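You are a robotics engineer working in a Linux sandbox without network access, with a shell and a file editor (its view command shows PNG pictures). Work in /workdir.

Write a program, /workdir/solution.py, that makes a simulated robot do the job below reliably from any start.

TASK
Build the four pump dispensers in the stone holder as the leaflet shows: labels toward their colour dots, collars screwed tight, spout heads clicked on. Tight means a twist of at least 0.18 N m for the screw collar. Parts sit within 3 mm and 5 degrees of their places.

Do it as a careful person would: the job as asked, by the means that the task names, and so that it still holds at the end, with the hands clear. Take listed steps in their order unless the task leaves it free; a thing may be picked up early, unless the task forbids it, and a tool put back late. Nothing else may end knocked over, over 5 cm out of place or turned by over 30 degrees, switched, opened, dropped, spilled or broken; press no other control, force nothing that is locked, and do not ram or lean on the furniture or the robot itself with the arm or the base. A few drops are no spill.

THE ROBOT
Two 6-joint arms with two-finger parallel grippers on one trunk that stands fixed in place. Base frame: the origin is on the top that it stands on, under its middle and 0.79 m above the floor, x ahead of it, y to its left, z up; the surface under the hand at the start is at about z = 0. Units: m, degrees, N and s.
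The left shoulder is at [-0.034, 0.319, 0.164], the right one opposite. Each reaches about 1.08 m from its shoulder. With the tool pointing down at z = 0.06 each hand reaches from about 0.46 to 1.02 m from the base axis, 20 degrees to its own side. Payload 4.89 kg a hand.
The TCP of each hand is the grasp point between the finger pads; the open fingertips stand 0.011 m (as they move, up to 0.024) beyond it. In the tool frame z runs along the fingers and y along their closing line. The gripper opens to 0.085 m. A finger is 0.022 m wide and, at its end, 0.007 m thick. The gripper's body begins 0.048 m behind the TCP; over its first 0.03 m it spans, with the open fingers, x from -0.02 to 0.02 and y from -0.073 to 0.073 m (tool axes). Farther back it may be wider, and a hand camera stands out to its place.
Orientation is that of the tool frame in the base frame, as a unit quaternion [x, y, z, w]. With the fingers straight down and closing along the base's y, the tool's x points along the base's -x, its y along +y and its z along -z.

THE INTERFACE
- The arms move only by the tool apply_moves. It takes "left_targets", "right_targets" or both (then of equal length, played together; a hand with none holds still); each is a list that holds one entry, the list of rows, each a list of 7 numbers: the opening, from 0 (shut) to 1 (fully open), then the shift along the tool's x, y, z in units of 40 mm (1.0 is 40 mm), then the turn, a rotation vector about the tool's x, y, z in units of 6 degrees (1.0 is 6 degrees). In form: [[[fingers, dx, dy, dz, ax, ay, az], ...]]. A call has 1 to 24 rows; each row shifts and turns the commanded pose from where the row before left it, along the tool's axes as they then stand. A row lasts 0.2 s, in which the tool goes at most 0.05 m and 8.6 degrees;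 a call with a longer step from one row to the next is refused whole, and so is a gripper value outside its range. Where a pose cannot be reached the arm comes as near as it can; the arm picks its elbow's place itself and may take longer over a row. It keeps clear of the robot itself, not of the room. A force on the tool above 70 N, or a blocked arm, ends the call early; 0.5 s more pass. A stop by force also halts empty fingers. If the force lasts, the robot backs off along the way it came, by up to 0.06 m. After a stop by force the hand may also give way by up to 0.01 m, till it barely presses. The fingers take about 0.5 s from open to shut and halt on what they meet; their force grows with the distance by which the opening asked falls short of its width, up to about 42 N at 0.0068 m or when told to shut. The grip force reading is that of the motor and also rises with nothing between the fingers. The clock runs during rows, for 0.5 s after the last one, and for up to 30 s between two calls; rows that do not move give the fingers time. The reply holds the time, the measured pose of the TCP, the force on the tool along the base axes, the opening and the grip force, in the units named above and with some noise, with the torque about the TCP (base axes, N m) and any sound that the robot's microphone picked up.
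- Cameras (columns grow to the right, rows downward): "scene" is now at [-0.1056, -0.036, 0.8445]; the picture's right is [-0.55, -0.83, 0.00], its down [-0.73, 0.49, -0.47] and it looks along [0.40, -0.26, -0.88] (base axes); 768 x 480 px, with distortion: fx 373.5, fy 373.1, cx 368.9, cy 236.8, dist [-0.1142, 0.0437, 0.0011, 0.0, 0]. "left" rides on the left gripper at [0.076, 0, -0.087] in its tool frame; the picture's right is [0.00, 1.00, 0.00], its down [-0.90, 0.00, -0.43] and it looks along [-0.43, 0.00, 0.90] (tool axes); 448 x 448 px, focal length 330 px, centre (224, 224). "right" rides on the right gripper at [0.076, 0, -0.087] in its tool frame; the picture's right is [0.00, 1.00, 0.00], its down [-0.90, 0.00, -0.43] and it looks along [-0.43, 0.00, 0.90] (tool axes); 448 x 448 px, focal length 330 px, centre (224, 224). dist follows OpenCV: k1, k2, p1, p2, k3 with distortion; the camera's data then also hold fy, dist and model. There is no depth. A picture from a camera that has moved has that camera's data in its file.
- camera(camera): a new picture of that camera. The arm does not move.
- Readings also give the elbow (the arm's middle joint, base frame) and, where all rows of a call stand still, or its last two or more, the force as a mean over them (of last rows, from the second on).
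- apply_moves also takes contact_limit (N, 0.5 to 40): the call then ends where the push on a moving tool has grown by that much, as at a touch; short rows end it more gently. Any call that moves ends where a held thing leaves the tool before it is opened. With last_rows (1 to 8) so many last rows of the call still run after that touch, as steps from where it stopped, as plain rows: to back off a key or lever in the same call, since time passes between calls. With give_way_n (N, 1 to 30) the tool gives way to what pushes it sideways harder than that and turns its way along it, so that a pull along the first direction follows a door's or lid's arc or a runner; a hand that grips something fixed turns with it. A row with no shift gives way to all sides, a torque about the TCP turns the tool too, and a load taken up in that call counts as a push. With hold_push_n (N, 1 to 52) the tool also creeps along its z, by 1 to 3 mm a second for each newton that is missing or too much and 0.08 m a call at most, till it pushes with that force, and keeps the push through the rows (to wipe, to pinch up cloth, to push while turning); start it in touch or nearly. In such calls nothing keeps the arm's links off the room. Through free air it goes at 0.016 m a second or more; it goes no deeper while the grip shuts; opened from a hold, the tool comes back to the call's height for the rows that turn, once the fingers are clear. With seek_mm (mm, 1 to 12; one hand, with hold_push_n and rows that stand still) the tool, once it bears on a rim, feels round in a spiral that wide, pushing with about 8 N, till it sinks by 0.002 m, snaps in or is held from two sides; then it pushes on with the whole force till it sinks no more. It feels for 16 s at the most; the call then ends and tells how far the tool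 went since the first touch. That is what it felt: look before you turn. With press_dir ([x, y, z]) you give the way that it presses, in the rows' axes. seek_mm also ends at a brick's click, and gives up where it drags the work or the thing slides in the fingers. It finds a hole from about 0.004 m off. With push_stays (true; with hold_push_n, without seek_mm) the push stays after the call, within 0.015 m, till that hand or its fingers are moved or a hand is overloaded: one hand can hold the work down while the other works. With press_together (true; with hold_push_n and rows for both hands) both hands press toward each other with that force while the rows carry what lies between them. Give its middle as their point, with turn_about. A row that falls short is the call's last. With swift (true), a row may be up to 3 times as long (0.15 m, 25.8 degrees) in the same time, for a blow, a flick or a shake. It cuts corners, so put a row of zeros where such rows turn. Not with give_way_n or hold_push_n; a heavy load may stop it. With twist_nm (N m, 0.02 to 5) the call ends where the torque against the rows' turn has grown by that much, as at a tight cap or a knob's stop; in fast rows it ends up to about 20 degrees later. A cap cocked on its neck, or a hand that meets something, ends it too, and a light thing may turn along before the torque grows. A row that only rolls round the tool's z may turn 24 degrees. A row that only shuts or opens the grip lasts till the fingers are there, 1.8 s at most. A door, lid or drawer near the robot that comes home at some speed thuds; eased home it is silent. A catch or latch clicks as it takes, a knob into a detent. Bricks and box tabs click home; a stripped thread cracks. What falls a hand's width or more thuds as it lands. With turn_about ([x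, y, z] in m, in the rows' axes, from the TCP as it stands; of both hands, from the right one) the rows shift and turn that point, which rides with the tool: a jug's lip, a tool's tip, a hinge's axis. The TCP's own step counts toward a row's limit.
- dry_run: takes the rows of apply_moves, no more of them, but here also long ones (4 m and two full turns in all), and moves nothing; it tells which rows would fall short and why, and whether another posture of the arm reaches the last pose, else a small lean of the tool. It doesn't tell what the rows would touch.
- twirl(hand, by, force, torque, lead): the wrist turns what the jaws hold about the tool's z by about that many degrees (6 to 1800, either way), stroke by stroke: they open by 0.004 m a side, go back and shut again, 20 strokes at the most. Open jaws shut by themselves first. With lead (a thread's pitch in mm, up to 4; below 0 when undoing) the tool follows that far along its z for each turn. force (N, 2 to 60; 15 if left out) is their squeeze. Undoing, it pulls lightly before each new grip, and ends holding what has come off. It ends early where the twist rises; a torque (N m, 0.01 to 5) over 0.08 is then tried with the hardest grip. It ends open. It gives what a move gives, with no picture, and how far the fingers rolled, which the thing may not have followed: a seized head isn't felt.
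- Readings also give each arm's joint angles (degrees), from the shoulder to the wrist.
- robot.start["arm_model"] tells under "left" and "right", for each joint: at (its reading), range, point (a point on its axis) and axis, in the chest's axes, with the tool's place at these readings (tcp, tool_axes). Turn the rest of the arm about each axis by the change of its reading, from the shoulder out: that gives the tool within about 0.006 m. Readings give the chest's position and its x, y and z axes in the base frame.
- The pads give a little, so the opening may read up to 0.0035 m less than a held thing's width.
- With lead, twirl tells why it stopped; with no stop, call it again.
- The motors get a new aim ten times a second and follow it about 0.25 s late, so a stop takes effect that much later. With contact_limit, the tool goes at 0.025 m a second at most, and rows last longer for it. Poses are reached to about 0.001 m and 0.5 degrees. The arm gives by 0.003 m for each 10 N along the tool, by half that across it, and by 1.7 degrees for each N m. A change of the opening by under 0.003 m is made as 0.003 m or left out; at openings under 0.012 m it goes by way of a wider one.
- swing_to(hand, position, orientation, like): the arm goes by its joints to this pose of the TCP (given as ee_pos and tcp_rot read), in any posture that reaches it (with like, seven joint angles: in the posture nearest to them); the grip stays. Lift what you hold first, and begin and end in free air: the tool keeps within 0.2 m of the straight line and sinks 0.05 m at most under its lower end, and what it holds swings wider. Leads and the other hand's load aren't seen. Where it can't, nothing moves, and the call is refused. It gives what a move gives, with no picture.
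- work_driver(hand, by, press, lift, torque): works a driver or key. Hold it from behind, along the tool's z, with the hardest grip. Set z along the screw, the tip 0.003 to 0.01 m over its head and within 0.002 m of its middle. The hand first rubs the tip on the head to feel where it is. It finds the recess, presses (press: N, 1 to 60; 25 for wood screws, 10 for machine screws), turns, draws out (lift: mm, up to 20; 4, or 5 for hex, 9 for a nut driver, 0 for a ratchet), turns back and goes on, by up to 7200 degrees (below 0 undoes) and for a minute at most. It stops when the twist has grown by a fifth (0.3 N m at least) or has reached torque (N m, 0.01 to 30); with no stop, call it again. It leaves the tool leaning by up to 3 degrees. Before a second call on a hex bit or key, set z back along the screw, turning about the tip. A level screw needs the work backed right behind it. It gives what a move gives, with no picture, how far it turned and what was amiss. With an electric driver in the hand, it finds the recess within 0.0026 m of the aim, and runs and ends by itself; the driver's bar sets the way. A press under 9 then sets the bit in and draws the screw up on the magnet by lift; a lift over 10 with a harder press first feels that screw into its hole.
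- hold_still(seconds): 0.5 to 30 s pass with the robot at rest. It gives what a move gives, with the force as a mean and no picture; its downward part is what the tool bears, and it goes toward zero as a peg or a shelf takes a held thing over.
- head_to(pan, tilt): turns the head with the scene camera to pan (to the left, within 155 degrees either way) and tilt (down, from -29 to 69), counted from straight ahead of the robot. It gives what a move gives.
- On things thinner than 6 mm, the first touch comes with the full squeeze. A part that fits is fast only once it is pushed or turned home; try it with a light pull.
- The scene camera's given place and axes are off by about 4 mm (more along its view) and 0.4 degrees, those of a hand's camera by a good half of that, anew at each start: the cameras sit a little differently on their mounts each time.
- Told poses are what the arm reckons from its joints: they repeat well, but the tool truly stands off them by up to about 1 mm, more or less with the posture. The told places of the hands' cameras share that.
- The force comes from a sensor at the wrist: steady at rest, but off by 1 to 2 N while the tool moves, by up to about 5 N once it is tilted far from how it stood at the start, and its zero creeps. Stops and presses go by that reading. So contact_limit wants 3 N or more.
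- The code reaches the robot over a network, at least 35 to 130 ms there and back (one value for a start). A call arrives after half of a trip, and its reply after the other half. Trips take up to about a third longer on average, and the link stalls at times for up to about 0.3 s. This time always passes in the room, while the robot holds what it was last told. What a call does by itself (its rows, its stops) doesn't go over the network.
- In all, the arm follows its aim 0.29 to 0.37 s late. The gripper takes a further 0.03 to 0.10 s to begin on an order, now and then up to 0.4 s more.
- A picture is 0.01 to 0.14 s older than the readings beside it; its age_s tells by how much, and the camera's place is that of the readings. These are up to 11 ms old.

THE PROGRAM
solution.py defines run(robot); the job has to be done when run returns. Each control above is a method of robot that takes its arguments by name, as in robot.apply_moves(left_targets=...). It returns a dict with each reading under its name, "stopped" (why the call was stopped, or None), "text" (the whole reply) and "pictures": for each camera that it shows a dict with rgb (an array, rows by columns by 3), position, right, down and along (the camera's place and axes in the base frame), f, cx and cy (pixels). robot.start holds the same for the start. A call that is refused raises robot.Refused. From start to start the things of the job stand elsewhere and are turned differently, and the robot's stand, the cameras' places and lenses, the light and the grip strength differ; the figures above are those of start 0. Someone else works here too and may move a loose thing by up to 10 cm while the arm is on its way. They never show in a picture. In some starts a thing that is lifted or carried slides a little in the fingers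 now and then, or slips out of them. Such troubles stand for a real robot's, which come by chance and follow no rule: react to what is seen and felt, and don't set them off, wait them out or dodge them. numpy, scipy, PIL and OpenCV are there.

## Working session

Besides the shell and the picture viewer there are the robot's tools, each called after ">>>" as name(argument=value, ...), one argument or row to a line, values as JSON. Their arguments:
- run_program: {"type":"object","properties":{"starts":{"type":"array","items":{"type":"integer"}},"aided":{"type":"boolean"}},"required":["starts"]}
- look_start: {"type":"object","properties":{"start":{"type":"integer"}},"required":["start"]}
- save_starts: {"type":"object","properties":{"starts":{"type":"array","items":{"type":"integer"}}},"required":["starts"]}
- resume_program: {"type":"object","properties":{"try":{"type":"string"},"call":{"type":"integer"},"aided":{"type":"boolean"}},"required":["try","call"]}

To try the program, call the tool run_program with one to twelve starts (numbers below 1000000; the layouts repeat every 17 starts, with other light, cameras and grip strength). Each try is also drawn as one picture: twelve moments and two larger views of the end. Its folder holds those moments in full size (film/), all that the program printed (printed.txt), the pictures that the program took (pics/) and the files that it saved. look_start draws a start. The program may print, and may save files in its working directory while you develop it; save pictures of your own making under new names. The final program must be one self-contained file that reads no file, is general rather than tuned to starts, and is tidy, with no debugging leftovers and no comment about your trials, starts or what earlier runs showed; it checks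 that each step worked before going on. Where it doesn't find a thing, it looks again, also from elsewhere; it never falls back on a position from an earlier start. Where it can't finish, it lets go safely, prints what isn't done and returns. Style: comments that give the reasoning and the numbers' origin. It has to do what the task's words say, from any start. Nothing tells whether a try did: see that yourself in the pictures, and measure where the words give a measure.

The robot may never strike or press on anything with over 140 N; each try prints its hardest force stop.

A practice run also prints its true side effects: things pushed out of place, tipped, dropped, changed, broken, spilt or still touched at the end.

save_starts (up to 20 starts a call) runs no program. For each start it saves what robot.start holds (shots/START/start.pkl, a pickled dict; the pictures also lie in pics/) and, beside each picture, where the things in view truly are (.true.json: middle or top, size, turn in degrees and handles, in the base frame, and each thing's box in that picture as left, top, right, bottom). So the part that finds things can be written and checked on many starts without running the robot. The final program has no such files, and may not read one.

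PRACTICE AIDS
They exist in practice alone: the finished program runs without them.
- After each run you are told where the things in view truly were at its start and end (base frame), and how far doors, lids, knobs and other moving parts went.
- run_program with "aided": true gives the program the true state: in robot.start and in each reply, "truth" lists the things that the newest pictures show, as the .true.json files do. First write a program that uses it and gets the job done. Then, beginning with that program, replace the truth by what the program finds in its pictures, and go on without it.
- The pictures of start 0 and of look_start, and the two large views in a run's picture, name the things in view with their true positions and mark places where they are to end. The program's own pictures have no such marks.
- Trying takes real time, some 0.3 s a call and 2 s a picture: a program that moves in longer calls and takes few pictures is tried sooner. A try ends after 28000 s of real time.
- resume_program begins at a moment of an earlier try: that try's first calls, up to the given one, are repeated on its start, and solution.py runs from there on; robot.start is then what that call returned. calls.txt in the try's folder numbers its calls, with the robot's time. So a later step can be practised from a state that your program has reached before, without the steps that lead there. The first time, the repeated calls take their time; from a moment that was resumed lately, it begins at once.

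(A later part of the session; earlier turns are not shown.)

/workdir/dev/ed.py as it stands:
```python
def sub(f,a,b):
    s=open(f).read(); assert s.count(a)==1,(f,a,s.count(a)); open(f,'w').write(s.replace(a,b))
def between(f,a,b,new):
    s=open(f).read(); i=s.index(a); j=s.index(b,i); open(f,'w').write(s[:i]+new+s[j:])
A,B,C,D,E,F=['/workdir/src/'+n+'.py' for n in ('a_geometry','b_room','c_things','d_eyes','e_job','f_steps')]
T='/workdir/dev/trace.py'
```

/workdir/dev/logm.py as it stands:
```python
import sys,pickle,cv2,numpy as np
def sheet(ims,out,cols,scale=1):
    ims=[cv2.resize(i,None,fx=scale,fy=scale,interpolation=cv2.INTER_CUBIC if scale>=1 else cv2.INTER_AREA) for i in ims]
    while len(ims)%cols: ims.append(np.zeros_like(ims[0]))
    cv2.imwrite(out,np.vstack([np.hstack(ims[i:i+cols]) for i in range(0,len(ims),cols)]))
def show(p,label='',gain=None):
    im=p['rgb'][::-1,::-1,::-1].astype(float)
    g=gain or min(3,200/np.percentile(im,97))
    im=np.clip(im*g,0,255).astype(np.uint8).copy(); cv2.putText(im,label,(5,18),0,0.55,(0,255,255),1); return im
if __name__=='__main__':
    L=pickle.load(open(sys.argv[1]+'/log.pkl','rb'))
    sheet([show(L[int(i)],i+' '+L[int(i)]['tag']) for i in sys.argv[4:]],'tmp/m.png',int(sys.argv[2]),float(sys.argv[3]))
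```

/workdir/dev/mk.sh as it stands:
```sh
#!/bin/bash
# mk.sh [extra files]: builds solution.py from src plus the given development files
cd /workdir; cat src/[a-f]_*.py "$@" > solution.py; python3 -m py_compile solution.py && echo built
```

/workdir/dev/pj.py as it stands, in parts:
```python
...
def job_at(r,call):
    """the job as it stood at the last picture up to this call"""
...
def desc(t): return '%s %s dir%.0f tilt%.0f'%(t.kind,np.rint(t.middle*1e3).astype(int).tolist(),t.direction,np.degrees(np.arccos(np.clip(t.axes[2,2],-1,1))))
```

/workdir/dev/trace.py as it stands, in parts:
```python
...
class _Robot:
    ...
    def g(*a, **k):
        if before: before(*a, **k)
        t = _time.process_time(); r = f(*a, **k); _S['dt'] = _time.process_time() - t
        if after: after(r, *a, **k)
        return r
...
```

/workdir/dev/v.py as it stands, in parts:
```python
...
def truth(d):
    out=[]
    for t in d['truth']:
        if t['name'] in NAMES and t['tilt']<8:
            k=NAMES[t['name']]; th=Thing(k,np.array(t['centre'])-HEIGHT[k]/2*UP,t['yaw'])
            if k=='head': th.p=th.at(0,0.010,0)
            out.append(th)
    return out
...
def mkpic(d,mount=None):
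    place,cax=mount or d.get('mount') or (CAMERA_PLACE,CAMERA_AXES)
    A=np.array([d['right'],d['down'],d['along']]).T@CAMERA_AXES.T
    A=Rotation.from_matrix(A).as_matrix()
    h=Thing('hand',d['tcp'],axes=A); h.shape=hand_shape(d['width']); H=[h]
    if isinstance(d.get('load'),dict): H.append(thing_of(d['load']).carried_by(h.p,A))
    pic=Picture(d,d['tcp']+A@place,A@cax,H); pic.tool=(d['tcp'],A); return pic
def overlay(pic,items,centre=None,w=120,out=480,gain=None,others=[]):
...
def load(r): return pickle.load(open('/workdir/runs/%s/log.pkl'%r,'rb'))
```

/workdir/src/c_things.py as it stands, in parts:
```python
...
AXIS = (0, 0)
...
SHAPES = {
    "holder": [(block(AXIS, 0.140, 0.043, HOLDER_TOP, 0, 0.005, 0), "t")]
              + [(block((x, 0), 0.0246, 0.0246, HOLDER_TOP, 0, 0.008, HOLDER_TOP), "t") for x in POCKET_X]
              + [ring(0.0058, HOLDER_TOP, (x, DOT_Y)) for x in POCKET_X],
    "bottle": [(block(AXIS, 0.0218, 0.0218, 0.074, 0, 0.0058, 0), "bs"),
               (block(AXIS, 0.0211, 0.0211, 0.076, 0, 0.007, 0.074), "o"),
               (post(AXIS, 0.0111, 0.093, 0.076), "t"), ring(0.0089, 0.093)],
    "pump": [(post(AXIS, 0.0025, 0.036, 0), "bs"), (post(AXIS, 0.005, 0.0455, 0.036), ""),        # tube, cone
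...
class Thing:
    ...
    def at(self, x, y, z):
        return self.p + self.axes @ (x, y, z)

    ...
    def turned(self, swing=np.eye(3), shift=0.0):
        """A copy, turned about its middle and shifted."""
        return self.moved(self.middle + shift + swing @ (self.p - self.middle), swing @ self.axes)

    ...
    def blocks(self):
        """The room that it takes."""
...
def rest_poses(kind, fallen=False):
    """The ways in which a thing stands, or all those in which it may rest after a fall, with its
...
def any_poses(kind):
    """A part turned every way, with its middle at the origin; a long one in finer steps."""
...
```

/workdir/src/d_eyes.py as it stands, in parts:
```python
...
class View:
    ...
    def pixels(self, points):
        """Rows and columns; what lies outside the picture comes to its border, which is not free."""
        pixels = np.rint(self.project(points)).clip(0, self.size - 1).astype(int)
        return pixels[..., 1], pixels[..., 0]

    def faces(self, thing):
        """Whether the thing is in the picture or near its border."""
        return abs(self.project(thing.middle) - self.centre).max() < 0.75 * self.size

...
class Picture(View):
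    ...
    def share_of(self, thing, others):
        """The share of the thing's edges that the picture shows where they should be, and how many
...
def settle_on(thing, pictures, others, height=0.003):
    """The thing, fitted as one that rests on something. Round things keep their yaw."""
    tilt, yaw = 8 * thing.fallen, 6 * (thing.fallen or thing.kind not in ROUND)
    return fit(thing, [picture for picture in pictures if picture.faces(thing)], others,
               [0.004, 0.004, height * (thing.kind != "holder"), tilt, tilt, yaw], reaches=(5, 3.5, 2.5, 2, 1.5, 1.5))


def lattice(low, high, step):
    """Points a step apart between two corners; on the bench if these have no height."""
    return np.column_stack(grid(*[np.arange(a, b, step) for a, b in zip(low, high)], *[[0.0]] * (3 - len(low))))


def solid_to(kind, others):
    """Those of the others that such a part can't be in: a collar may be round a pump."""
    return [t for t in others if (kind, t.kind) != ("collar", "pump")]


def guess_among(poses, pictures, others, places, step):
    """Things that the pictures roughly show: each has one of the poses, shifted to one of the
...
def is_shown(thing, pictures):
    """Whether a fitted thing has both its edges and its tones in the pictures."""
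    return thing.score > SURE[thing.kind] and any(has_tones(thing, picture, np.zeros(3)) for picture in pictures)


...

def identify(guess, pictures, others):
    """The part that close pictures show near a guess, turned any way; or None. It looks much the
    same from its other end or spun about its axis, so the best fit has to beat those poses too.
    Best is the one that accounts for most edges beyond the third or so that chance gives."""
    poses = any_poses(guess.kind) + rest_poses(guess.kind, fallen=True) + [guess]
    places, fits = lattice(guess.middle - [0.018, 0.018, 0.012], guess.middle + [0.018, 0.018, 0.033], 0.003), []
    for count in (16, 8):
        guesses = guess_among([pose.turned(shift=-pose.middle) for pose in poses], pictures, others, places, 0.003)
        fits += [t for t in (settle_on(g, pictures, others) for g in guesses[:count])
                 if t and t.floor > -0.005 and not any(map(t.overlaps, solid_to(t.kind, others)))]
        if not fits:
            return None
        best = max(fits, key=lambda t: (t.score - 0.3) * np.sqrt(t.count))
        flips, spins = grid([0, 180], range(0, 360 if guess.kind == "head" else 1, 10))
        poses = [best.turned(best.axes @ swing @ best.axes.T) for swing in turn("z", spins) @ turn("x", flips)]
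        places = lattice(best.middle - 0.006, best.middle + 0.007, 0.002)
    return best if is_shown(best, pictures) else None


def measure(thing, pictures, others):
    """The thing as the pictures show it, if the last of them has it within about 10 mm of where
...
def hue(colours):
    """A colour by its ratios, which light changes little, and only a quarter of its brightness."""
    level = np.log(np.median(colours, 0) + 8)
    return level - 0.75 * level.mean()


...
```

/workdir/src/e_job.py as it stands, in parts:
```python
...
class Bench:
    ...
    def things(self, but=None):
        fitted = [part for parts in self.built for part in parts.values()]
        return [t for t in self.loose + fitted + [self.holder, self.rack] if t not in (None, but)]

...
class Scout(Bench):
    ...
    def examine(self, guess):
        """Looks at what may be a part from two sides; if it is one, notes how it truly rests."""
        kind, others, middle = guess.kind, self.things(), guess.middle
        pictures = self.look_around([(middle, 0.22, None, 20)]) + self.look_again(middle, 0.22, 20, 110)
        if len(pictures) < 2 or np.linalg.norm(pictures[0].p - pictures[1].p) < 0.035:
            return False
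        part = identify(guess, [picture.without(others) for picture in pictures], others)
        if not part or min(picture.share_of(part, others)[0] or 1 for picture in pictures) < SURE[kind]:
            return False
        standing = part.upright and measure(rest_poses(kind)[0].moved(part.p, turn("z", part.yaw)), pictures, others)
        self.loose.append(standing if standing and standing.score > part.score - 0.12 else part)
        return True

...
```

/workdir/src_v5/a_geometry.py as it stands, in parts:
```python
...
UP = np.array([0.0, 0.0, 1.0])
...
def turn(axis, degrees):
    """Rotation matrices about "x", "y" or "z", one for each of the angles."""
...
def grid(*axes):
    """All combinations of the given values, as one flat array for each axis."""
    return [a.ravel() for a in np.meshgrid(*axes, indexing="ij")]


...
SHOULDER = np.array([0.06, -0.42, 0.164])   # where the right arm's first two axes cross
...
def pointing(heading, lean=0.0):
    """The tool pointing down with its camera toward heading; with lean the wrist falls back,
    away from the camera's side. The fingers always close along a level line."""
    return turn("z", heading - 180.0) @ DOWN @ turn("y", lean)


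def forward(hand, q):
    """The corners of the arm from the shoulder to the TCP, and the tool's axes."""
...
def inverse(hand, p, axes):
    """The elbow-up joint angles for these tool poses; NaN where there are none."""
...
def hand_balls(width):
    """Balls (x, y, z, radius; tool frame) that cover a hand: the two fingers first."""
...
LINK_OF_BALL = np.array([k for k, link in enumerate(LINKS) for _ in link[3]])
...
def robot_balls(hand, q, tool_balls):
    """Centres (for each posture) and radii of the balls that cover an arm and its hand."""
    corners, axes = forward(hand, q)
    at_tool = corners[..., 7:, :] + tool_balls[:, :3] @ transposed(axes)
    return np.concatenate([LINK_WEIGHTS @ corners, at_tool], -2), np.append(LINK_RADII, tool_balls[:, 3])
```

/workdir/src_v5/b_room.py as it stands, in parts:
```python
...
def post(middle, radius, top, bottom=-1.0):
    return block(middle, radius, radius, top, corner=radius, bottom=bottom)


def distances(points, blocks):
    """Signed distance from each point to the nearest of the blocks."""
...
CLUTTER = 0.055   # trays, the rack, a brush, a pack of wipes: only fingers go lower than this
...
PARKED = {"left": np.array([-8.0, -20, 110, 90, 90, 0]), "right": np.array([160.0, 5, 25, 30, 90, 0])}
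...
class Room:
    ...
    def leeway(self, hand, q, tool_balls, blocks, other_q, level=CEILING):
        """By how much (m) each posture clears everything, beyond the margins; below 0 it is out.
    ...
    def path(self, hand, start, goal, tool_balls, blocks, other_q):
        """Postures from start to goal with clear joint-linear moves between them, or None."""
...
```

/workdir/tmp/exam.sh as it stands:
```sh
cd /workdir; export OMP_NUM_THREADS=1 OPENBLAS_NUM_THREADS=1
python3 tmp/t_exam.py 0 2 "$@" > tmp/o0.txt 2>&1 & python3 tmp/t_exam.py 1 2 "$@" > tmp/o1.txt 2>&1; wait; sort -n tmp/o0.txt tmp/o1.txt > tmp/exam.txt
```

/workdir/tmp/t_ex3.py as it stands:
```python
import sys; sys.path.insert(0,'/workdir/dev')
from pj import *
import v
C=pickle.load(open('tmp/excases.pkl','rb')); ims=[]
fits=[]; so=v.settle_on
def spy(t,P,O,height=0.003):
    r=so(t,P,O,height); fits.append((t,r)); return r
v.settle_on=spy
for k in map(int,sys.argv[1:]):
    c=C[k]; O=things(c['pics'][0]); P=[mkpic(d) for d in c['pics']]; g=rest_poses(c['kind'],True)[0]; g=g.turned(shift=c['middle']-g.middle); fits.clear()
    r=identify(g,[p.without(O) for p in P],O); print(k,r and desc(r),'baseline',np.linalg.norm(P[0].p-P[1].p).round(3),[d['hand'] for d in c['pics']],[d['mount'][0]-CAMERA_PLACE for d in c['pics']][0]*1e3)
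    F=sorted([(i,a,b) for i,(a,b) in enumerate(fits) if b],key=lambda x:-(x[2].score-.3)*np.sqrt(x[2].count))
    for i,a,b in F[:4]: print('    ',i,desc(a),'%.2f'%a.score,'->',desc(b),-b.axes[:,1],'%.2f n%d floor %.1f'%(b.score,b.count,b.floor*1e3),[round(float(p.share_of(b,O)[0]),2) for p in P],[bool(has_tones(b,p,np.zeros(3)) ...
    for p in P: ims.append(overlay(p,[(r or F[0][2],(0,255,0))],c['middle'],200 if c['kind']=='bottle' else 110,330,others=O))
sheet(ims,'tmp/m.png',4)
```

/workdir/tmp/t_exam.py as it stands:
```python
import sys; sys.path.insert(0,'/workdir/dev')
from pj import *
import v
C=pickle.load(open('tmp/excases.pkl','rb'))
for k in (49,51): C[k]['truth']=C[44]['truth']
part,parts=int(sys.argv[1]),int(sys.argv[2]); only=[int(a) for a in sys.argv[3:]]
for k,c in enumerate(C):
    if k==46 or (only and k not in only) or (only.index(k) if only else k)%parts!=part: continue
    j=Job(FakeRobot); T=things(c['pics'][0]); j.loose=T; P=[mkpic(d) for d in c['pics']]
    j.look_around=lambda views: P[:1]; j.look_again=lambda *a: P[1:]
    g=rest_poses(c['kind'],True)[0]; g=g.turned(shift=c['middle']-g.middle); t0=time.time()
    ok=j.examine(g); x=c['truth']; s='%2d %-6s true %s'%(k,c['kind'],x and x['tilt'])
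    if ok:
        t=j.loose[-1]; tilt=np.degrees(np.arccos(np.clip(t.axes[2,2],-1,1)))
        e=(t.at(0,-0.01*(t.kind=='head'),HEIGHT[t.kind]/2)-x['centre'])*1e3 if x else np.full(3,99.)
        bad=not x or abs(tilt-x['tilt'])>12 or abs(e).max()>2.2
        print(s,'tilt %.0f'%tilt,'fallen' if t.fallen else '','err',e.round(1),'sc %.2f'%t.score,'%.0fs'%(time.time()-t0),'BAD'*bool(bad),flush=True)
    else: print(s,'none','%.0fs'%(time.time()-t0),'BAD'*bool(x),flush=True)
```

View /workdir/tmp/m.png

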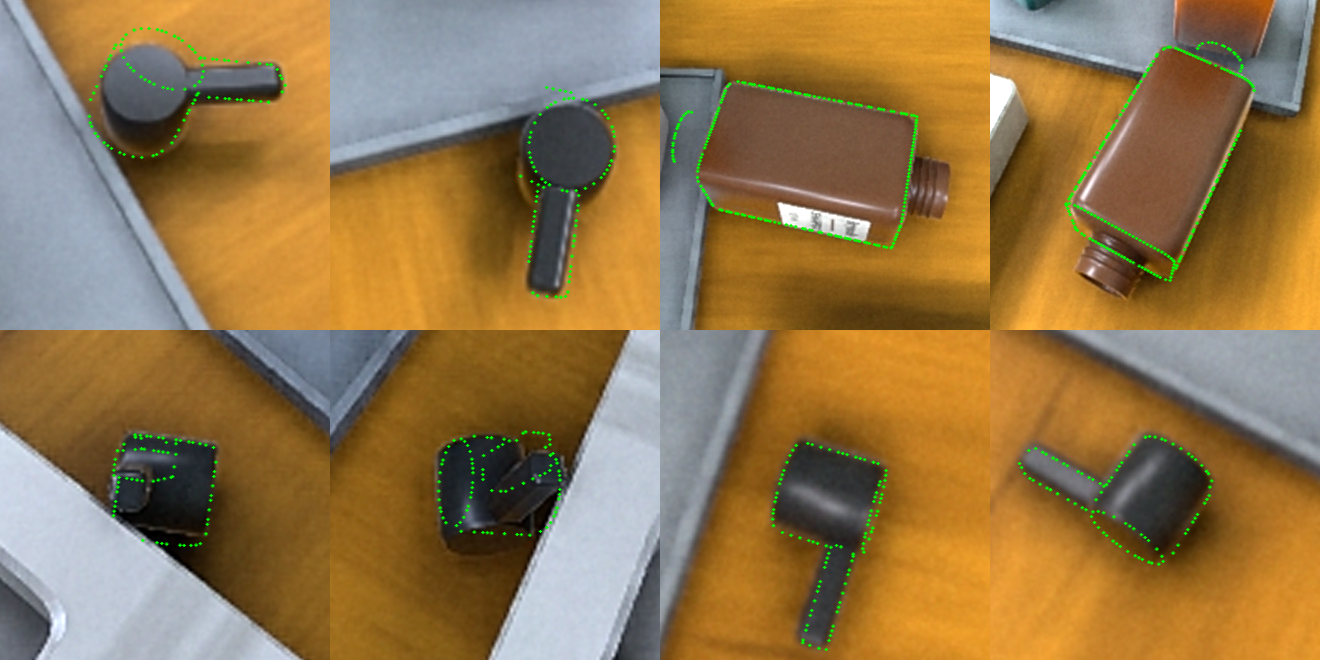

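```bash
cd /workdir; cat > tmp/e4.py <<'EOF'
import sys; sys.path.insert(0,'/workdir/dev')
from ed import *
between(D,'''    poses = any_poses(guess.kind) + rest_poses''','def measure(thing, pictures, others):','''    poses, best, fits = any_poses(guess.kind) + rest_poses(guess.kind, fallen=True) + [guess], guess, []
    for count in (24, 8, 4):
        places = lattice(best.middle - [0.018, 0.018, 0.012], best.middle + [0.019, 0.019, 0.033], 0.003)
        guesses = guess_among([pose.turned(shift=-pose.middle) for pose in poses], pictures, others, places, 0.003)
        fits += [t for t in (settle_on(g, pictures, others) for g in guesses[:count])
                 if t and t.floor > -0.007 and not any(map(t.overlaps, solid_to(t.kind, others)))]
        best = max(fits, key=lambda t: (t.score - 0.3) * np.sqrt(t.count), default=None)
        if not best or best.score < 0.35:
            return None
        flips, spins = grid([0, 180], range(0, 360 if guess.kind == "head" else 1, 10))
        poses = [best.turned(best.axes @ swing @ best.axes.T) for swing in turn("z", spins) @ turn("x", flips)]
    return best.turned(shift=-min(best.floor, 0) * UP) if is_shown(best, pictures) else None


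''')
EOF
python3 tmp/e4.py; dev/mk.sh dev/trace.py; bash tmp/exam.sh; cp tmp/exam.txt tmp/exam_2.txt; grep "BAD\|^4[49]\|^5[12]\|^26\|^3[36]" tmp/exam.txt
```

```text
built
 2 head   true None tilt 0  err [99. 99. 99.] sc 0.79 14s BAD
 5 head   true 0 none 14s BAD
24 collar true 161 none 0s BAD
26 bottle true 90 tilt 90 fallen err [ 3.7 15.9  0.4] sc 0.72 29s BAD
29 collar true 161 none 0s BAD
33 head   true 180 none 14s BAD
36 head   true 90 none 21s BAD
44 head   true 88 tilt 88 fallen err [-0.1  0.2  0.3] sc 0.77 12s 
49 head   true 88 tilt 88 fallen err [ 0.3 -0.2 -0.2] sc 0.79 12s 
51 head   true 88 none 13s BAD
52 head   true 180 tilt 169 fallen err [-0.9  0.7 -0.5] sc 0.63 25s 
```

```bash
cd /workdir; export OMP_NUM_THREADS=1 OPENBLAS_NUM_THREADS=1; cat > tmp/e5.py <<'EOF'
import sys; sys.path.insert(0,'/workdir/dev')
from ed import *
sub(D,"return best.turned(shift=-min(best.floor, 0) * UP) if is_shown","return best if is_shown")
sub(E,'''        standing = part.upright and measure(rest''','''        part.p[2] -= min(part.floor, 0)
        standing = part.upright and measure(rest''')
EOF
python3 tmp/e5.py; sed -i 's/F\[:4\]/F[:3]+sorted(F,key=lambda x:x[0])[24:]/' tmp/t_ex3.py; python3 tmp/t_ex3.py 26 51
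```

```text
26 bottle [417, -100, 21] dir258 tilt90 baseline 0.12 ['left', 'left'] [ 0.6   1.11 -1.8 ]
     25 bottle [416, -100, 19] dir258 tilt91 0.73 -> bottle [417, -100, 21] dir258 tilt90 [-0.03  0.   -1.  ] 0.72 n392 floor -1.4 [0.74, 0.72] [True, True]
     1 bottle [415, -100, 22] dir260 tilt90 0.75 -> bottle [416, -100, 22] dir258 tilt91 [-0.02 -0.01 -1.  ] 0.72 n399 floor -0.5 [0.73, 0.71] [True, True]
     31 bottle [417, -100, 18] dir258 tilt90 0.75 -> bottle [417, -100, 21] dir258 tilt90 [-0.03  0.   -1.  ] 0.72 n392 floor -1.4 [0.73, 0.72] [True, True]
     24 bottle [410, -118, 22] dir258 tilt89 0.79 -> bottle [412, -118, 22] dir258 tilt90 [-0.01 -0.    1.  ] 0.69 n377 floor 0.5 [0.72, 0.66] [True, True]
     25 bottle [416, -100, 19] dir258 tilt91 0.73 -> bottle [417, -100, 21] dir258 tilt90 [-0.03  0.   -1.  ] 0.72 n392 floor -1.4 [0.74, 0.72] [True, True]
     26 bottle [419, -106, 43] dir258 tilt91 0.55 -> bottle [419, -107, 41] dir258 tilt93 [-0.12 -0.03 -0.99] 0.34 n444 floor 16.4 [0.33, 0.37] [True, True]
     27 bottle [416, -94, 19] dir258 tilt89 0.54 -> bottle [417, -94, 21] dir258 tilt91 [-0.04 -0.01  1.  ] 0.30 n352 floor -2.2 [0.26, 0.35] [True, True]
     28 bottle [416, -118, 43] dir258 tilt89 0.54 -> bottle [416, -119, 43] dir258 tilt91 [ 0.12 -0.04  0.99] 0.38 n409 floor 19.2 [0.31, 0.45] [True, True]
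     29 bottle [419, -82, 28] dir258 tilt91 0.43 -> bottle [420, -81, 23] dir258 tilt90 [ 0.01  0.   -1.  ] 0.21 n363 floor 0.6 [0.28, 0.16] [True, True]
     30 bottle [411, -118, 21] dir258 tilt90 0.80 -> bottle [412, -118, 22] dir258 tilt90 [-0.01 -0.    1.  ] 0.69 n374 floor 0.5 [0.7, 0.67] [True, True]
     31 bottle [417, -100, 18] dir258 tilt90 0.75 -> bottle [417, -100, 21] dir258 tilt90 [-0.03  0.   -1.  ] 0.72 n392 floor -1.4 [0.73, 0.72] [True, True]
     32 bottle [420, -103, 39] dir258 tilt90 0.55 -> bottle [420, -104, 38] dir258 tilt90 [ 0.    0.01 -1.  ] 0.39 n414 floor 15.8 [0.32, 0.46] [True, True]
     33 bottle [417, -94, 18] dir258 tilt90 0.54 -> bottle [418, -94, 21] dir258 tilt91 [ 0.02 -0.02  1.  ] 0.31 n360 floor -1.7 [0.29, 0.33] [True, True]
51 head [308, -101, 9] dir-148 tilt101 baseline 0.119 ['right', 'right'] [-0.19 -2.16  1.94]
     8 head [308, -99, 12] dir-148 tilt105 0.63 -> head [308, -101, 9] dir-148 tilt101 [ 0.07 -0.44  0.89] 0.63 n163 floor -2.2 [0.51, 0.74] [True, True]
     25 head [308, -101, 12] dir-148 tilt101 0.65 -> head [308, -101, 10] dir-147 tilt99 [ 0.07 -0.38  0.92] 0.64 n154 floor -1.4 [0.54, 0.8] [True, True]
     33 head [308, -101, 12] dir-148 tilt101 0.65 -> head [308, -101, 10] dir-147 tilt99 [ 0.07 -0.38  0.92] 0.64 n154 floor -1.4 [0.54, 0.8] [True, True]
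     24 head [308, -101, 9] dir32 tilt79 0.65 -> head [308, -101, 9] dir32 tilt79 [ 0.09 -0.46  0.88] 0.53 n163 floor -2.8 [0.4, 0.74] [True, True]
     25 head [308, -101, 12] dir-148 tilt101 0.65 -> head [308, -101, 10] dir-147 tilt99 [ 0.07 -0.38  0.92] 0.64 n154 floor -1.4 [0.54, 0.8] [True, True]
     26 head [308, -101, 9] dir32 tilt79 0.65 -> head [309, -100, 9] dir34 tilt74 [-0.04 -0.4   0.91] 0.51 n163 floor -3.3 [0.49, 0.51] [True, True]
     27 head [308, -104, 12] dir-148 tilt101 0.64 -> head [308, -102, 10] dir-148 tilt101 [ 0.04 -0.4   0.92] 0.58 n164 floor -1.1 [0.45, 0.73] [True, True]
     28 head [308, -104, 12] dir-148 tilt101 0.63 -> head [308, -101, 10] dir-147 tilt99 [-0.06 -0.21  0.98] 0.59 n150 floor -1.5 [0.51, 0.69] [True, True]
     29 head [311, -110, 36] dir32 tilt79 0.62 -> head [311, -111, 34] dir31 tilt77 [-0.03  0.45 -0.89] 0.33 n148 floor 7.1 [0.27, 0.41] [True, True]
     30 head [308, -101, 9] dir32 tilt79 0.61 -> head [308, -101, 9] dir35 tilt87 [ 0.04 -0.16  0.99] 0.53 n175 floor -1.3 [0.45, 0.63] [True, True]
     31 head [308, -98, 9] dir-148 tilt101 0.61 -> head [308, -101, 9] dir-147 tilt100 [ 0.15 -0.49  0.86] 0.60 n162 floor -1.9 [0.52, 0.7] [True, True]
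     32 head [308, -101, 9] dir32 tilt79 0.65 -> head [308, -101, 9] dir32 tilt79 [ 0.09 -0.46  0.88] 0.53 n163 floor -2.8 [0.4, 0.74] [True, True]
     33 head [308, -101, 12] dir-148 tilt101 0.65 -> head [308, -101, 10] dir-147 tilt99 [ 0.07 -0.38  0.92] 0.64 n154 floor -1.4 [0.54, 0.8] [True, True]
     34 head [308, -101, 9] dir32 tilt79 0.65 -> head [309, -100, 9] dir34 tilt74 [-0.04 -0.4   0.91] 0.51 n163 floor -3.3 [0.49, 0.51] [True, True]
     35 head [308, -104, 12] dir-148 tilt101 0.64 -> head [308, -102, 10] dir-148 tilt101 [ 0.04 -0.4   0.92] 0.58 n164 floor -1.1 [0.45, 0.73] [True, True]
```

```bash
cd /workdir; export OMP_NUM_THREADS=1 OPENBLAS_NUM_THREADS=1; cat > tmp/e6.py <<'EOF'
import sys; sys.path.insert(0,'/workdir/dev')
from ed import *
sub(D,'''        flips, spins = grid([0, 180], range(0, 360 if guess.kind == "head" else 1, 10))
        poses = [best.turned(best.axes @ swing @ best.axes.T) for swing in turn("z", spins) @ turn("x", flips)]
''','''        tilts = np.concatenate([turn("x", [0, -12, 12, 180]), turn("y", [-12, 12])])
        spins = turn("z", range(0, 360 if guess.kind == "head" else 1, 10))
        poses = [best.turned(best.axes @ tilt @ spin @ best.axes.T) for tilt in tilts for spin in spins]
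''')
sub(D,"for count in (24, 8, 4):","for count in (20, 10, 6):")
sub(C,'''(post(AXIS, 0.0111, 0.093, 0.076), "t")''','''(post(AXIS, 0.0111, 0.093, 0.076), "ts")''')
EOF
python3 tmp/e6.py; bash tmp/exam.sh 13 26 27 37 53 33 36 44 49 51 52 40 43 9; cat tmp/exam.txt; cat tmp/t_survey.py
```

```text
 9 head   true 90 tilt 90 fallen err [0.8 0.5 1.5] sc 0.74 20s 
13 bottle true 0 tilt 0  err [-0.2  0.4 -0.5] sc 0.80 34s 
26 bottle true 90 tilt 91 fallen err [ 3.3 15.6  0.4] sc 0.70 29s BAD
27 bottle true 0 tilt 0  err [-0.1 -0.2 -0.5] sc 0.71 48s 
33 head   true 180 tilt 176 fallen err [-0.2  0.1  0.7] sc 0.72 19s 
36 head   true 90 tilt 90 fallen err [ 0.1 -0.4  0.2] sc 0.70 27s 
37 bottle true 76 tilt 76 fallen err [ 0.5 -0.2  1. ] sc 0.78 41s 
40 head   true 32 tilt 32 fallen err [ 0.3 -0.4  0.2] sc 0.75 26s 
43 collar true 89 tilt 88 fallen err [ 0.  -0.8  0.4] sc 0.73 9s 
44 head   true 88 tilt 88 fallen err [-0.1  0.2  0.3] sc 0.77 18s 
49 head   true 88 tilt 88 fallen err [ 0.3 -0.2 -0.2] sc 0.79 20s 
51 head   true 88 tilt 88 fallen err [-0.2 -0.1  0.3] sc 0.74 17s 
52 head   true 180 tilt 169 fallen err [-0.9  0.7 -0.5] sc 0.63 26s 
53 bottle true 90 tilt 90 fallen err [-0.4  0.  -0.2] sc 0.76 22s 
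import sys; sys.path.insert(0,'/workdir/dev')
from v import *
for r in sys.argv[1:]:
    L=load(r); P=[mkpic(d) for d in L[:5]]; TR=[t for d in L[:5] for t in truth(d)]; others=[]; t0=time.time(); out=[]
    for kind in ('holder',)+STEPS:
        step=0.006 if kind=='holder' else 0.003
        F=search(rest_poses(kind),P,others,lattice(*LAID_OUT,step),step,1 if kind=='holder' else 4)
        others+=F
        if kind=='pump':
            class J: pass
            j=J(); j.loose=others; j.rack=None; Scout.find_rack(j); others+=[j.rack]*(j.rack is not None)
        n=len({tuple(np.round(t.p[:2],2)) for t in TR if t.kind==kind})
        out.append('%s %d/%d '%(kind[:3],len(F),n)+' '.join('%.2f%s'%(t.score,'' if min([np.linalg.norm((t.p-x.p)[:2]) for x in TR if x.kind==kind]+[9])<0.005 or not TR else '!!') for t in F))
    print(r,'%.0fs'%(time.time()-t0),' | '.join(out),flush=True)
```

```bash
cd /workdir; export OMP_NUM_THREADS=1 OPENBLAS_NUM_THREADS=1; cat > tmp/t_b.py <<'EOF'
import sys; sys.path.insert(0,'/workdir/dev')
from pj import *
C=pickle.load(open('tmp/excases.pkl','rb')); ims=[]
for k,yaw,tilt in ((26,78,90),(53,-90,90),(37,82,76)):
    c=C[k]; O=things(c['pics'][0]); P=[mkpic(d) for d in c['pics']]; best=[]
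    for f in (0,180):
        for tl in (tilt,180-tilt):
            axes=turn('z',yaw+f+90)@turn('x',tl); g=Thing('bottle',np.array(c['truth']['centre'])-0.0465*axes[:,2],axes=axes); g.fallen=True
            for s in (0,0.017):
                t=settle_on(g.turned(shift=s*axes[:,2]),P,O); t=settle_on(t,P,O); best.append((f,t))
    for f in (0,180):
        t=max([t for a,t in best if a==f],key=lambda t:t.score); neck=copy.copy(t); neck.shape=t.shape[2:]
        print(k,f,desc(t),'%.2f n%d'%(t.score,t.count),[np.round(p.share_of(neck,O+[t]),2) for p in P],[np.linalg.norm(hue(p.rgb[p.pixels(t.at(0,0,0.086)[None])])-hue(p.rgb[p.pixels(t.at(0,0,0.012)[None])])).round(2) for p in P])
        for p in P: ims.append(overlay(p,[(t,(0,255,0))],c['middle'],200,330,others=O))
sheet(ims,'tmp/m.png',4)
EOF
python3 tmp/t_b.py
```

```text
26 0 bottle [416, -100, 22] dir258 tilt91 0.70 n418 [array([ 0.14, 27.  ]), array([ 0.06, 24.  ])] [np.float32(0.5), np.float32(0.34)]
26 180 bottle [413, -117, 21] dir78 tilt90 0.72 n417 [array([ 0.79, 32.  ]), array([ 0.35, 67.  ])] [np.float32(0.03), np.float32(0.14)]
53 0 bottle [420, 30, 28] dir90 tilt90 0.74 n325 [array([0., 0.]), array([0., 0.])] [np.float32(1.14), np.float32(1.16)]
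53 180 bottle [420, 47, 28] dir-90 tilt90 0.76 n381 [array([ 0.83, 40.  ]), array([ 0.58, 26.  ])] [np.float32(0.1), np.float32(0.06)]
37 0 bottle [354, -155, 29] dir263 tilt104 0.69 n408 [array([ 0.04, 31.  ]), array([ 0.06, 38.  ])] [np.float32(0.22), np.float32(0.22)]
37 180 bottle [352, -171, 33] dir82 tilt76 0.73 n383 [array([ 0.6, 32. ]), array([ 0.7, 30. ])] [np.float32(0.27), np.float32(0.08)]
```

View /workdir/tmp/m.png

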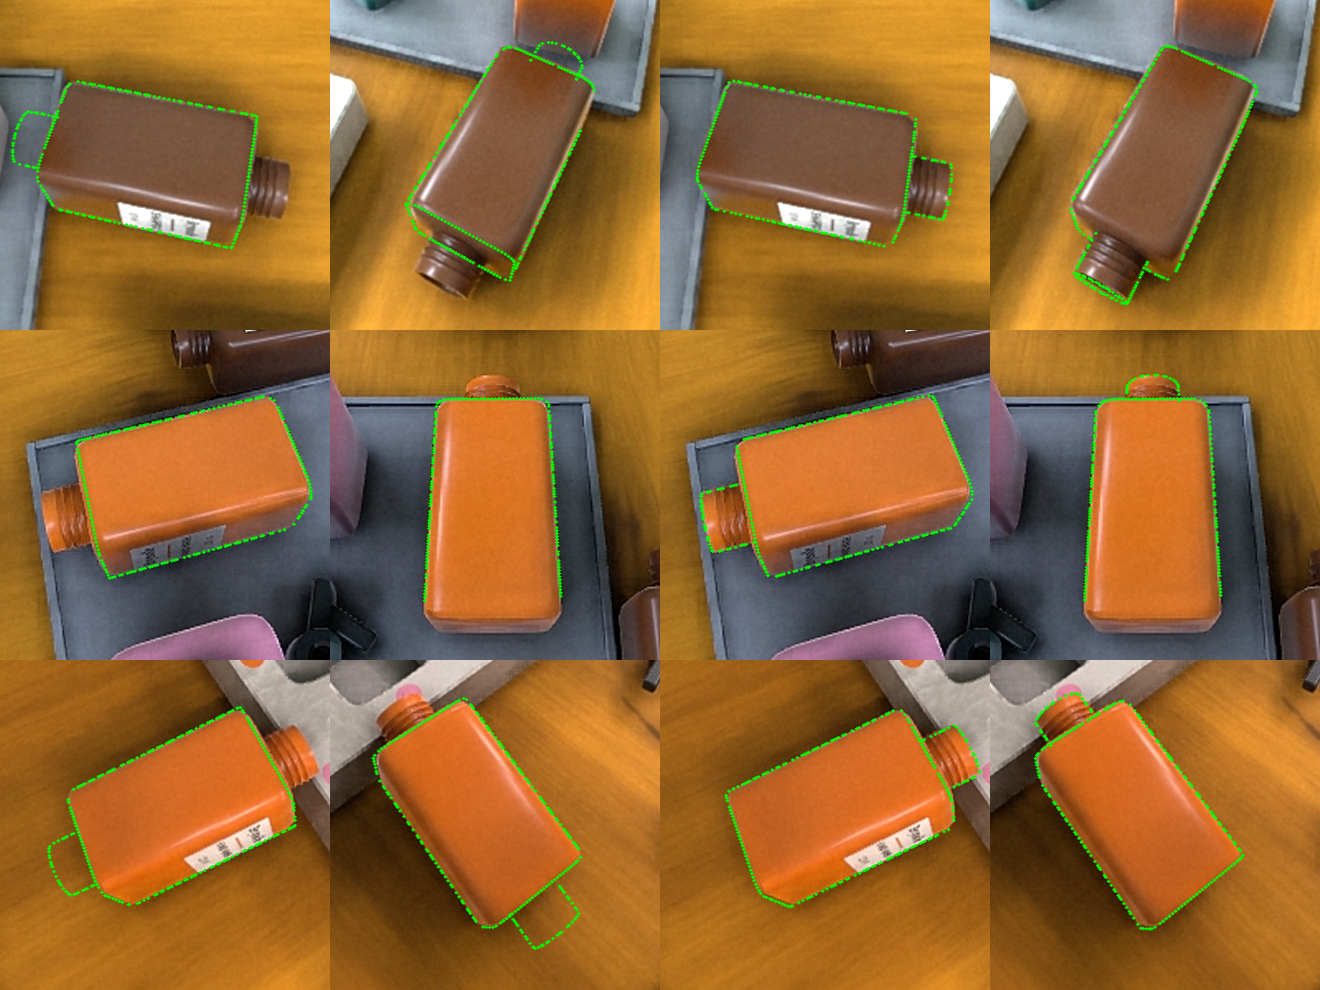

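```bash
cd /workdir; export OMP_NUM_THREADS=1 OPENBLAS_NUM_THREADS=1; cat > tmp/e7.py <<'EOF'
import sys; sys.path.insert(0,'/workdir/dev')
from ed import *
sub(D,'''def identify(guess, pictures, others):
    """The part that close pictures show near a guess, turned any way; or None. It looks much the
    same from its other end or spun about its axis, so the best fit has to beat those poses too.
    Best is the one that accounts for most edges beyond the third or so that chance gives."""
''','''def merit(thing, pictures):
    """How much of the pictures' edges a fitted thing accounts for, beyond the third or so that
    chance gives. Only its neck tells a bottle's ends apart."""
    neck = copy.copy(thing)
    neck.shape = thing.shape[2:]
    telling = max(picture.share_of(neck, [thing])[0] for picture in pictures) if thing.kind == "bottle" else 1
    return (min(thing.score, telling) - 0.3) * np.sqrt(thing.count)


def identify(guess, pictures, others):
    """The part that close pictures show near a guess, turned any way; or None. It looks much the
    same from its other end or spun about its axis, so the best fit has to beat those poses too."""
''')
sub(D,"key=lambda t: (t.score - 0.3) * np.sqrt(t.count), default=None)","key=lambda t: merit(t, pictures), default=None)")
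EOF
python3 tmp/e7.py; bash tmp/exam.sh 13 26 27 37 53; cat tmp/exam.txt; (python3 tmp/t_survey.py 030_start17 024_start14 024_start16 025_start4 > tmp/o1.txt &); python3 tmp/t_survey.py 030_start19 024_start5 025_start6 025_start8; sleep 10; cat tmp/o1.txt
```

```text
13 bottle true 0 tilt 0  err [-0.2  0.4 -0.5] sc 0.80 46s 
26 bottle true 90 tilt 95 fallen err [-0.4 -0.5  2.3] sc 0.66 37s BAD
27 bottle true 0 tilt 0  err [-0.1 -0.2 -0.5] sc 0.71 42s 
37 bottle true 76 tilt 76 fallen err [ 0.5 -0.2  1. ] sc 0.78 30s 
53 bottle true 90 tilt 90 fallen err [-0.4  0.  -0.2] sc 0.76 27s 
030_start19 59s hol 1/1 0.52 | bot 4/4 0.78 0.65 0.57 0.61 | pum 4/4 0.80 0.76 0.76 0.60 | col 4/4 0.82 0.81 0.78 0.78 | hea 4/3 0.81 0.79 0.76!! 0.71
024_start5 50s hol 1/1 0.65 | bot 4/4 0.81 0.77 0.79 0.63 | pum 4/4 0.82 0.83 0.79 0.73 | col 4/4 0.85 0.85 0.84 0.81 | hea 4/4 0.86 0.81 0.80 0.66
025_start6 51s hol 1/1 0.53 | bot 4/4 0.73 0.73 0.76 0.63 | pum 4/4 0.84 0.81 0.81 0.74 | col 4/4 0.87 0.85 0.83 0.75 | hea 4/4 0.82 0.82 0.80 0.75
025_start8 48s hol 1/1 0.46 | bot 4/4 0.70 0.61 0.63 0.45 | pum 4/4 0.81 0.75 0.69 0.64 | col 4/4 0.85 0.83 0.85 0.82 | hea 4/4 0.82 0.80 0.75 0.69
030_start17 62s hol 1/1 0.64 | bot 4/4 0.73 0.74 0.74 0.56 | pum 4/4 0.81 0.81 0.81 0.63 | col 4/4 0.90 0.84 0.81 0.79 | hea 4/4 0.84 0.73 0.79 0.75
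024_start14 48s hol 1/1 0.64 | bot 4/4 0.83 0.68 0.67 0.48 | pum 4/4 0.85 0.78 0.84 0.70 | col 4/4 0.86 0.80 0.80 0.69 | hea 4/4 0.82 0.75 0.78 0.72
024_start16 50s hol 1/1 0.61 | bot 4/4 0.74 0.74 0.74 0.63 | pum 4/4 0.85 0.85 0.76 0.69 | col 4/4 0.92 0.89 0.83 0.82 | hea 4/4 0.90 0.88 0.81 0.83
025_start4 43s hol 1/1 0.60 | bot 4/4 0.72 0.73 0.68 0.47 | pum 4/4 0.76 0.76 0.73 0.70 | col 3/4 0.78 0.72 0.70 | hea 4/4 0.83 0.80 0.79 0.72
```

```bash
cd /workdir; export OMP_NUM_THREADS=1 OPENBLAS_NUM_THREADS=1; cat > tmp/e8.py <<'EOF'
import sys; sys.path.insert(0,'/workdir/dev')
from ed import *
sub(D,"(min(thing.score, telling) - 0.3)","(min(thing.score, 2 * telling) - 0.3)")
EOF
python3 tmp/e8.py; cat > tmp/t_neck.py <<'EOF'
import sys; sys.path.insert(0,'/workdir/dev')
from v import *
R={'t':[], 'ts':[]}
for r in ('030_start17','030_start19','025_start4','025_start8','024_start14','024_start16'):
    L=load(r)
    for d in L:
        if d['tag'] not in ('look_at','pick','sight','peek'): continue
        T=truth(d); P=mkpic(d)
        for b in [t for t in T if t.kind=='bottle' and P.faces(t)]:
            if any(t.kind in('pump','collar') and np.linalg.norm((t.p-b.p)[:2])<0.01 for t in things(d)): continue
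            row=[]
            for e in R:
                s=list(SHAPES['bottle']); s[2]=(s[2][0],e); b.shape=s; O=[t for t in T if t is not b]
                t=settle_on(b,[P],O,0); row.append(t and t.count>60 and (t.score,np.linalg.norm((t.p-b.p)[:2])*1e3))
            if all(row):
                for e,x in zip(R,row): R[e].append(x)
for e in R:
    a=np.array(R[e]); print(e,len(a),'score pct',np.percentile(a[:,0],[5,25,50,75]),'err',np.percentile(a[:,1],[50,90,99]))
EOF
python3 tmp/t_neck.py
```

```text
t 448 score pct [0.53 0.67 0.76 0.82] err [0.77 1.59 2.53]
ts 448 score pct [0.51 0.66 0.74 0.81] err [0.77 1.59 2.57]
```

```bash
cd /workdir; grep -n -B12 -A14 "would meet" runs/029_start1/printed.txt | cut -c1-260 | head -70; grep -l "would meet\|out of reach" runs/0[23]*/printed.txt
```

```text
143-      bottle [ 348.2 -199.2   35. ] y264 tilt96 sc 0.68
144-      bottle [428.8 -64.7  23.4] y-89 tilt88 sc 0.47
145-  search bottle pic[46, 47] 30s 
146-      bottle [ 357.5 -126.2   21.6] y82 tilt76 sc 0.74
147-  EXAMINE #180 t541 bottle [ 348.2 -199.2   35. ] y264 tilt96 -> bottle [ 357.5 -126.2   21.6] y82 tilt76 fallen True sc 0.74 ERR [0.6 0.  0.7] 90 truetilt 76
148-    TRUE [([351, -171, 32], 76), ([281, 54, 53], 0), ([420, 57, 53], 0), ([343, -21, 53], 0)]
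149-    spots [[219, -12], [160, -342], [264, -27], [204, 32], [204, -342]]
150-  TIDY #182 t576 [ 280.9 -150.2  301.6]
151-Trouble: drill: no spot plan.
152-DRILL bottle FAILED #183 t585 cpu 304 real 709
153-PICK #183 t585 left collar [ 198.4 -438.7    8.9] y0 heading 230 lean 25 cost 26 -> 3 collar [ 196.3 -251.2   91. ] y-113 cpu 304 real 710
154-    measure pic[49] collar moved [ 0.3 -1.2 -2.9] 0 sc 0.84 ERR [ 0.7  0.1 -0.5]
155:      #186 t593 apply_moves ["left hand out of reach, approached as far as the arm can: row 17 (row 17: the arm would meet the robot's body;"]
156-    feel #186 t593 False off [-0.4  0.3 14.7] f [ 0.1  0.8 -1.4] w 46.2
157-  TIDY #186 t593 [ 203.  -434.    81.5]
158-Trouble: the left arm does not get where it should.
159-PICK #187 t595 left collar [ 380.7 -379.8    0. ] y-0 heading 120 lean 0 cost 0 -> 2 collar [ 264.2 -254.8   91. ] y-3 cpu 306 real 718
160-    measure pic[50] collar moved [0.7 1.2 0. ] 0 sc 0.85 ERR [ 0.3  0.4 -0.5]
161-    feel #190 t606 False off [-1.4 -0.5 -0.9] f [-0.3  0.7 -0.2] w 46.2
162-    measure pic[50, 51] collar moved [ 0.1 -0.4  0. ] 0 sc 0.86 ERR [ 0.4  0.  -0.5]
163-    feel #193 t610 False off [ 0.1 -0.   0.1] f [-0.4  0.  -0.6] w 46.2
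164-    feel #194 t612 True off [0.2 0.3 3.8] f [-0.5  1.   0.1] w 46.2
165-    in_hand pic52 moved [-0.   0.1  0.2] turn [-0.1 -0.5  0. ] sc 0.82 ERR [ 0.3  0.2 -0.3]
166-DROP #199 t619 collar [ 380.1 -379.2  128.6] y0
167-      #200 t620 apply_moves ['heard: thud']
168-  TIDY #202 t622 [ 380.3 -378.5  159.8]
169-Trouble: a collar slipped out of the fingers.
runs/029_start1/printed.txt
```

```bash
cd /workdir; export OMP_NUM_THREADS=1 OPENBLAS_NUM_THREADS=1; sed -n 186,188p runs/029_start1/calls.txt | cut -c1-600; cat > tmp/t_body.py <<'EOF'
import sys; sys.path.insert(0,'/workdir/dev')
from pj import *
j=job_at('029_start1',185); axes=pointing(230,25)
for z in (0.0815,0.067,0.03,0.01):
    p=np.array([0.203,-0.434,z])-axes[:,2]*0+0; q=inverse('left',p,axes); c,r=robot_balls('left',q,hand_balls(0.046))
    d=np.hypot(*(c[:,:2]-SHOULDER[:2]).T)-r
    i=np.argsort(d)[:4]; print(z,q,[(int(k),c[k].round(3).tolist(),r[k],round(d[k],3)) for k in i])
    oc,orr=robot_balls('right',PARKED['right'],hand_balls(0.085)); G=np.linalg.norm(c[:,None]-oc,axis=-1)-r[:,None]-orr; a,b=np.unravel_index(G.argmin(),G.shape); print('   gap',G.min(),a,b,oc[b])
    print('   fixed',(distances(c,j.room.fixed)-r).min(), 'leeway',j.room.leeway('left',q,hand_balls(0.046),j.blocks(),PARKED['right'],CLUTTER))
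print(len(LINK_OF_BALL))
EOF
python3 tmp/t_body.py
```

```text
186 593.1 s apply_moves
187 594.9 s apply_moves
188 600.0 s apply_moves
0.0815 [ 65.33  51.22  61.11 123.61  67.54 117.58] [(54, [0.182, -0.459, 0.207], np.float64(0.024), np.float64(0.104)), (38, [0.18, -0.4, 0.106], np.float64(0.017), np.float64(0.105)), (46, [0.183, -0.381, 0.141], np.float64(0.02), np.float64(0.109)), (37, [0.18, -0.41, 0.089], np.float64(0.011), np.float64(0.109))]
   gap 0.06838847999993927 54 0 [ 0.04 -0.48  0.16]
   fixed 0.0091356143951416 leeway 0.0061356143951416
0.067 [ 65.33  52.09  61.73 125.11  67.54 117.58] [(54, [0.182, -0.459, 0.192], np.float64(0.024), np.float64(0.104)), (38, [0.18, -0.4, 0.091], np.float64(0.017), np.float64(0.105)), (46, [0.183, -0.381, 0.127], np.float64(0.02), np.float64(0.109)), (37, [0.18, -0.41, 0.075], np.float64(0.011), np.float64(0.109))]
   gap 0.06501415148212425 54 0 [ 0.04 -0.48  0.16]
   fixed 0.008539612650871276 leeway 0.0055396126508712755
0.03 [ 65.33  54.53  62.94 128.76  67.54 117.58] [(54, [0.182, -0.459, 0.155], np.float64(0.024), np.float64(0.104)), (38, [0.18, -0.4, 0.054], np.float64(0.017), np.float64(0.105)), (46, [0.183, -0.381, 0.09], np.float64(0.02), np.float64(0.109)), (37, [0.18, -0.41, 0.038], np.float64(0.011), np.float64(0.109))]
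   gap 0.06259727020222206 54 0 [ 0.04 -0.48  0.16]
   fixed 0.008169929742813109 leeway 0.005169929742813109
0.01 [ 65.33  55.97  63.37 130.63  67.54 117.58] [(54, [0.182, -0.459, 0.135], np.float64(0.024), np.float64(0.104)), (38, [0.18, -0.4, 0.034], np.float64(0.017), np.float64(0.105)), (46, [0.183, -0.381, 0.07], np.float64(0.02), np.float64(0.109)), (37, [0.18, -0.41, 0.018], np.float64(0.011), np.float64(0.109))]
   gap 0.06509510139278538 54 0 [ 0.04 -0.48  0.16]
   fixed 0.008370067238807677 leeway -0.005183686055581081
32
```

```bash
cd /workdir; export OMP_NUM_THREADS=1 OPENBLAS_NUM_THREADS=1; cat >> tmp/t_body.py <<'EOF'
p=np.array([0.203,-0.434,0.075]); q=inverse('left',p,axes); c,r=robot_balls('left',q,hand_balls(0.046))
for k,b in enumerate(j.room.fixed):
    d=distances(c,[b])-r; print(k,np.round(b,2),d.min().round(3),d.argmin(),c[d.argmin()])
print(forward('left',q)[0])
EOF
python3 tmp/t_body.py | tail -20; grep -h -o "would meet[^']*" runs/*/printed.txt | sort | uniq -c; grep -c "would meet" runs/*/printed.txt | grep -v ":0"
```

```text
32
0 [ 1.48  0.    1.    0.    1.    3.    0.   -1.    0.06] 0.204 23 [ 0.34 -0.21  0.27]
1 [ 1.5   0.    1.    0.    1.    3.    0.   -1.    0.21] 0.126 23 [ 0.34 -0.21  0.27]
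2 [ 1.55  0.    1.    0.    1.    3.    0.   -1.    0.28] 0.159 23 [ 0.34 -0.21  0.27]
3 [ 1.66  0.    1.    0.    1.    3.    0.   -1.    2.  ] 0.269 23 [ 0.34 -0.21  0.27]
4 [ 0.    0.    1.    0.    0.06  0.06  0.06 -1.    0.17] 0.143 7 [0.01 0.19 0.31]
5 [-0.02  0.    1.    0.    0.05  0.05  0.05  0.14  0.3 ] 0.06 9 [0.04 0.12 0.37]
6 [-0.04 -0.    1.    0.    0.05  0.05  0.05  0.26  0.42] 0.009 11 [0.07 0.06 0.43]
7 [-0.05 -0.01  1.    0.    0.06  0.06  0.06  0.39  0.55] 0.021 11 [0.07 0.06 0.43]
8 [-0.07 -0.01  1.    0.    0.06  0.06  0.06  0.51  0.67] 0.065 11 [0.07 0.06 0.43]
9 [-0.08 -0.02  1.    0.    0.07  0.07  0.07  0.64  0.8 ] 0.172 11 [0.07 0.06 0.43]
10 [-0.1  -0.02  1.    0.    0.07  0.07  0.07  0.76  0.92] 0.291 11 [0.07 0.06 0.43]
[[ 0.06  0.42  0.16]
 [-0.07  0.36  0.16]
 [ 0.07  0.06  0.43]
 [ 0.19  0.11  0.43]
 [ 0.34 -0.21  0.27]
 [ 0.23 -0.27  0.27]
 [ 0.27 -0.36  0.29]
 [ 0.2  -0.43  0.08]]
      1 would meet the other arm; sh
      1 would meet the other arm; short by 0.005 m and 0.0 degrees)
      1 would meet the other arm; short by 0.009 m and 0.0 degrees; no clear posture reaches the last pose from here; it does with the tool turned by [12.0, 9.0, 0.0] degrees about the base axes)
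      1 would meet the other arm; short by 0.012 m and 7.0 degrees)
      1 would meet the other arm; short by 0.033 m and 7.0 degrees)
      1 would meet the other arm; short by 0.034 m and 4.0 degrees)
      1 would meet the other arm; short by 0.076 m and 0.0 degrees; no clear posture reaches the last pose from here)
      1 would meet the other arm; short by 0.076 m and 0.0 degrees; no clear posture reaches the last pose from here; it does with the tool turned by [-12.0, 8.0, 0.0] degrees about the base axes)
      1 would meet the other arm; short by 0.123 m and 0.0 degrees; no clear posture reaches the last pose from here)
      1 would meet the other arm; short by 0.183 m and 0.0 degrees; no clear posture reaches the last pose from here)
     19 would meet the robot
runs/005_start12/printed.txt:17
runs/012_start12/printed.txt:1
runs/013_start14/printed.txt:1
runs/015_start12/printed.txt:9
runs/029_start1/printed.txt:1
```

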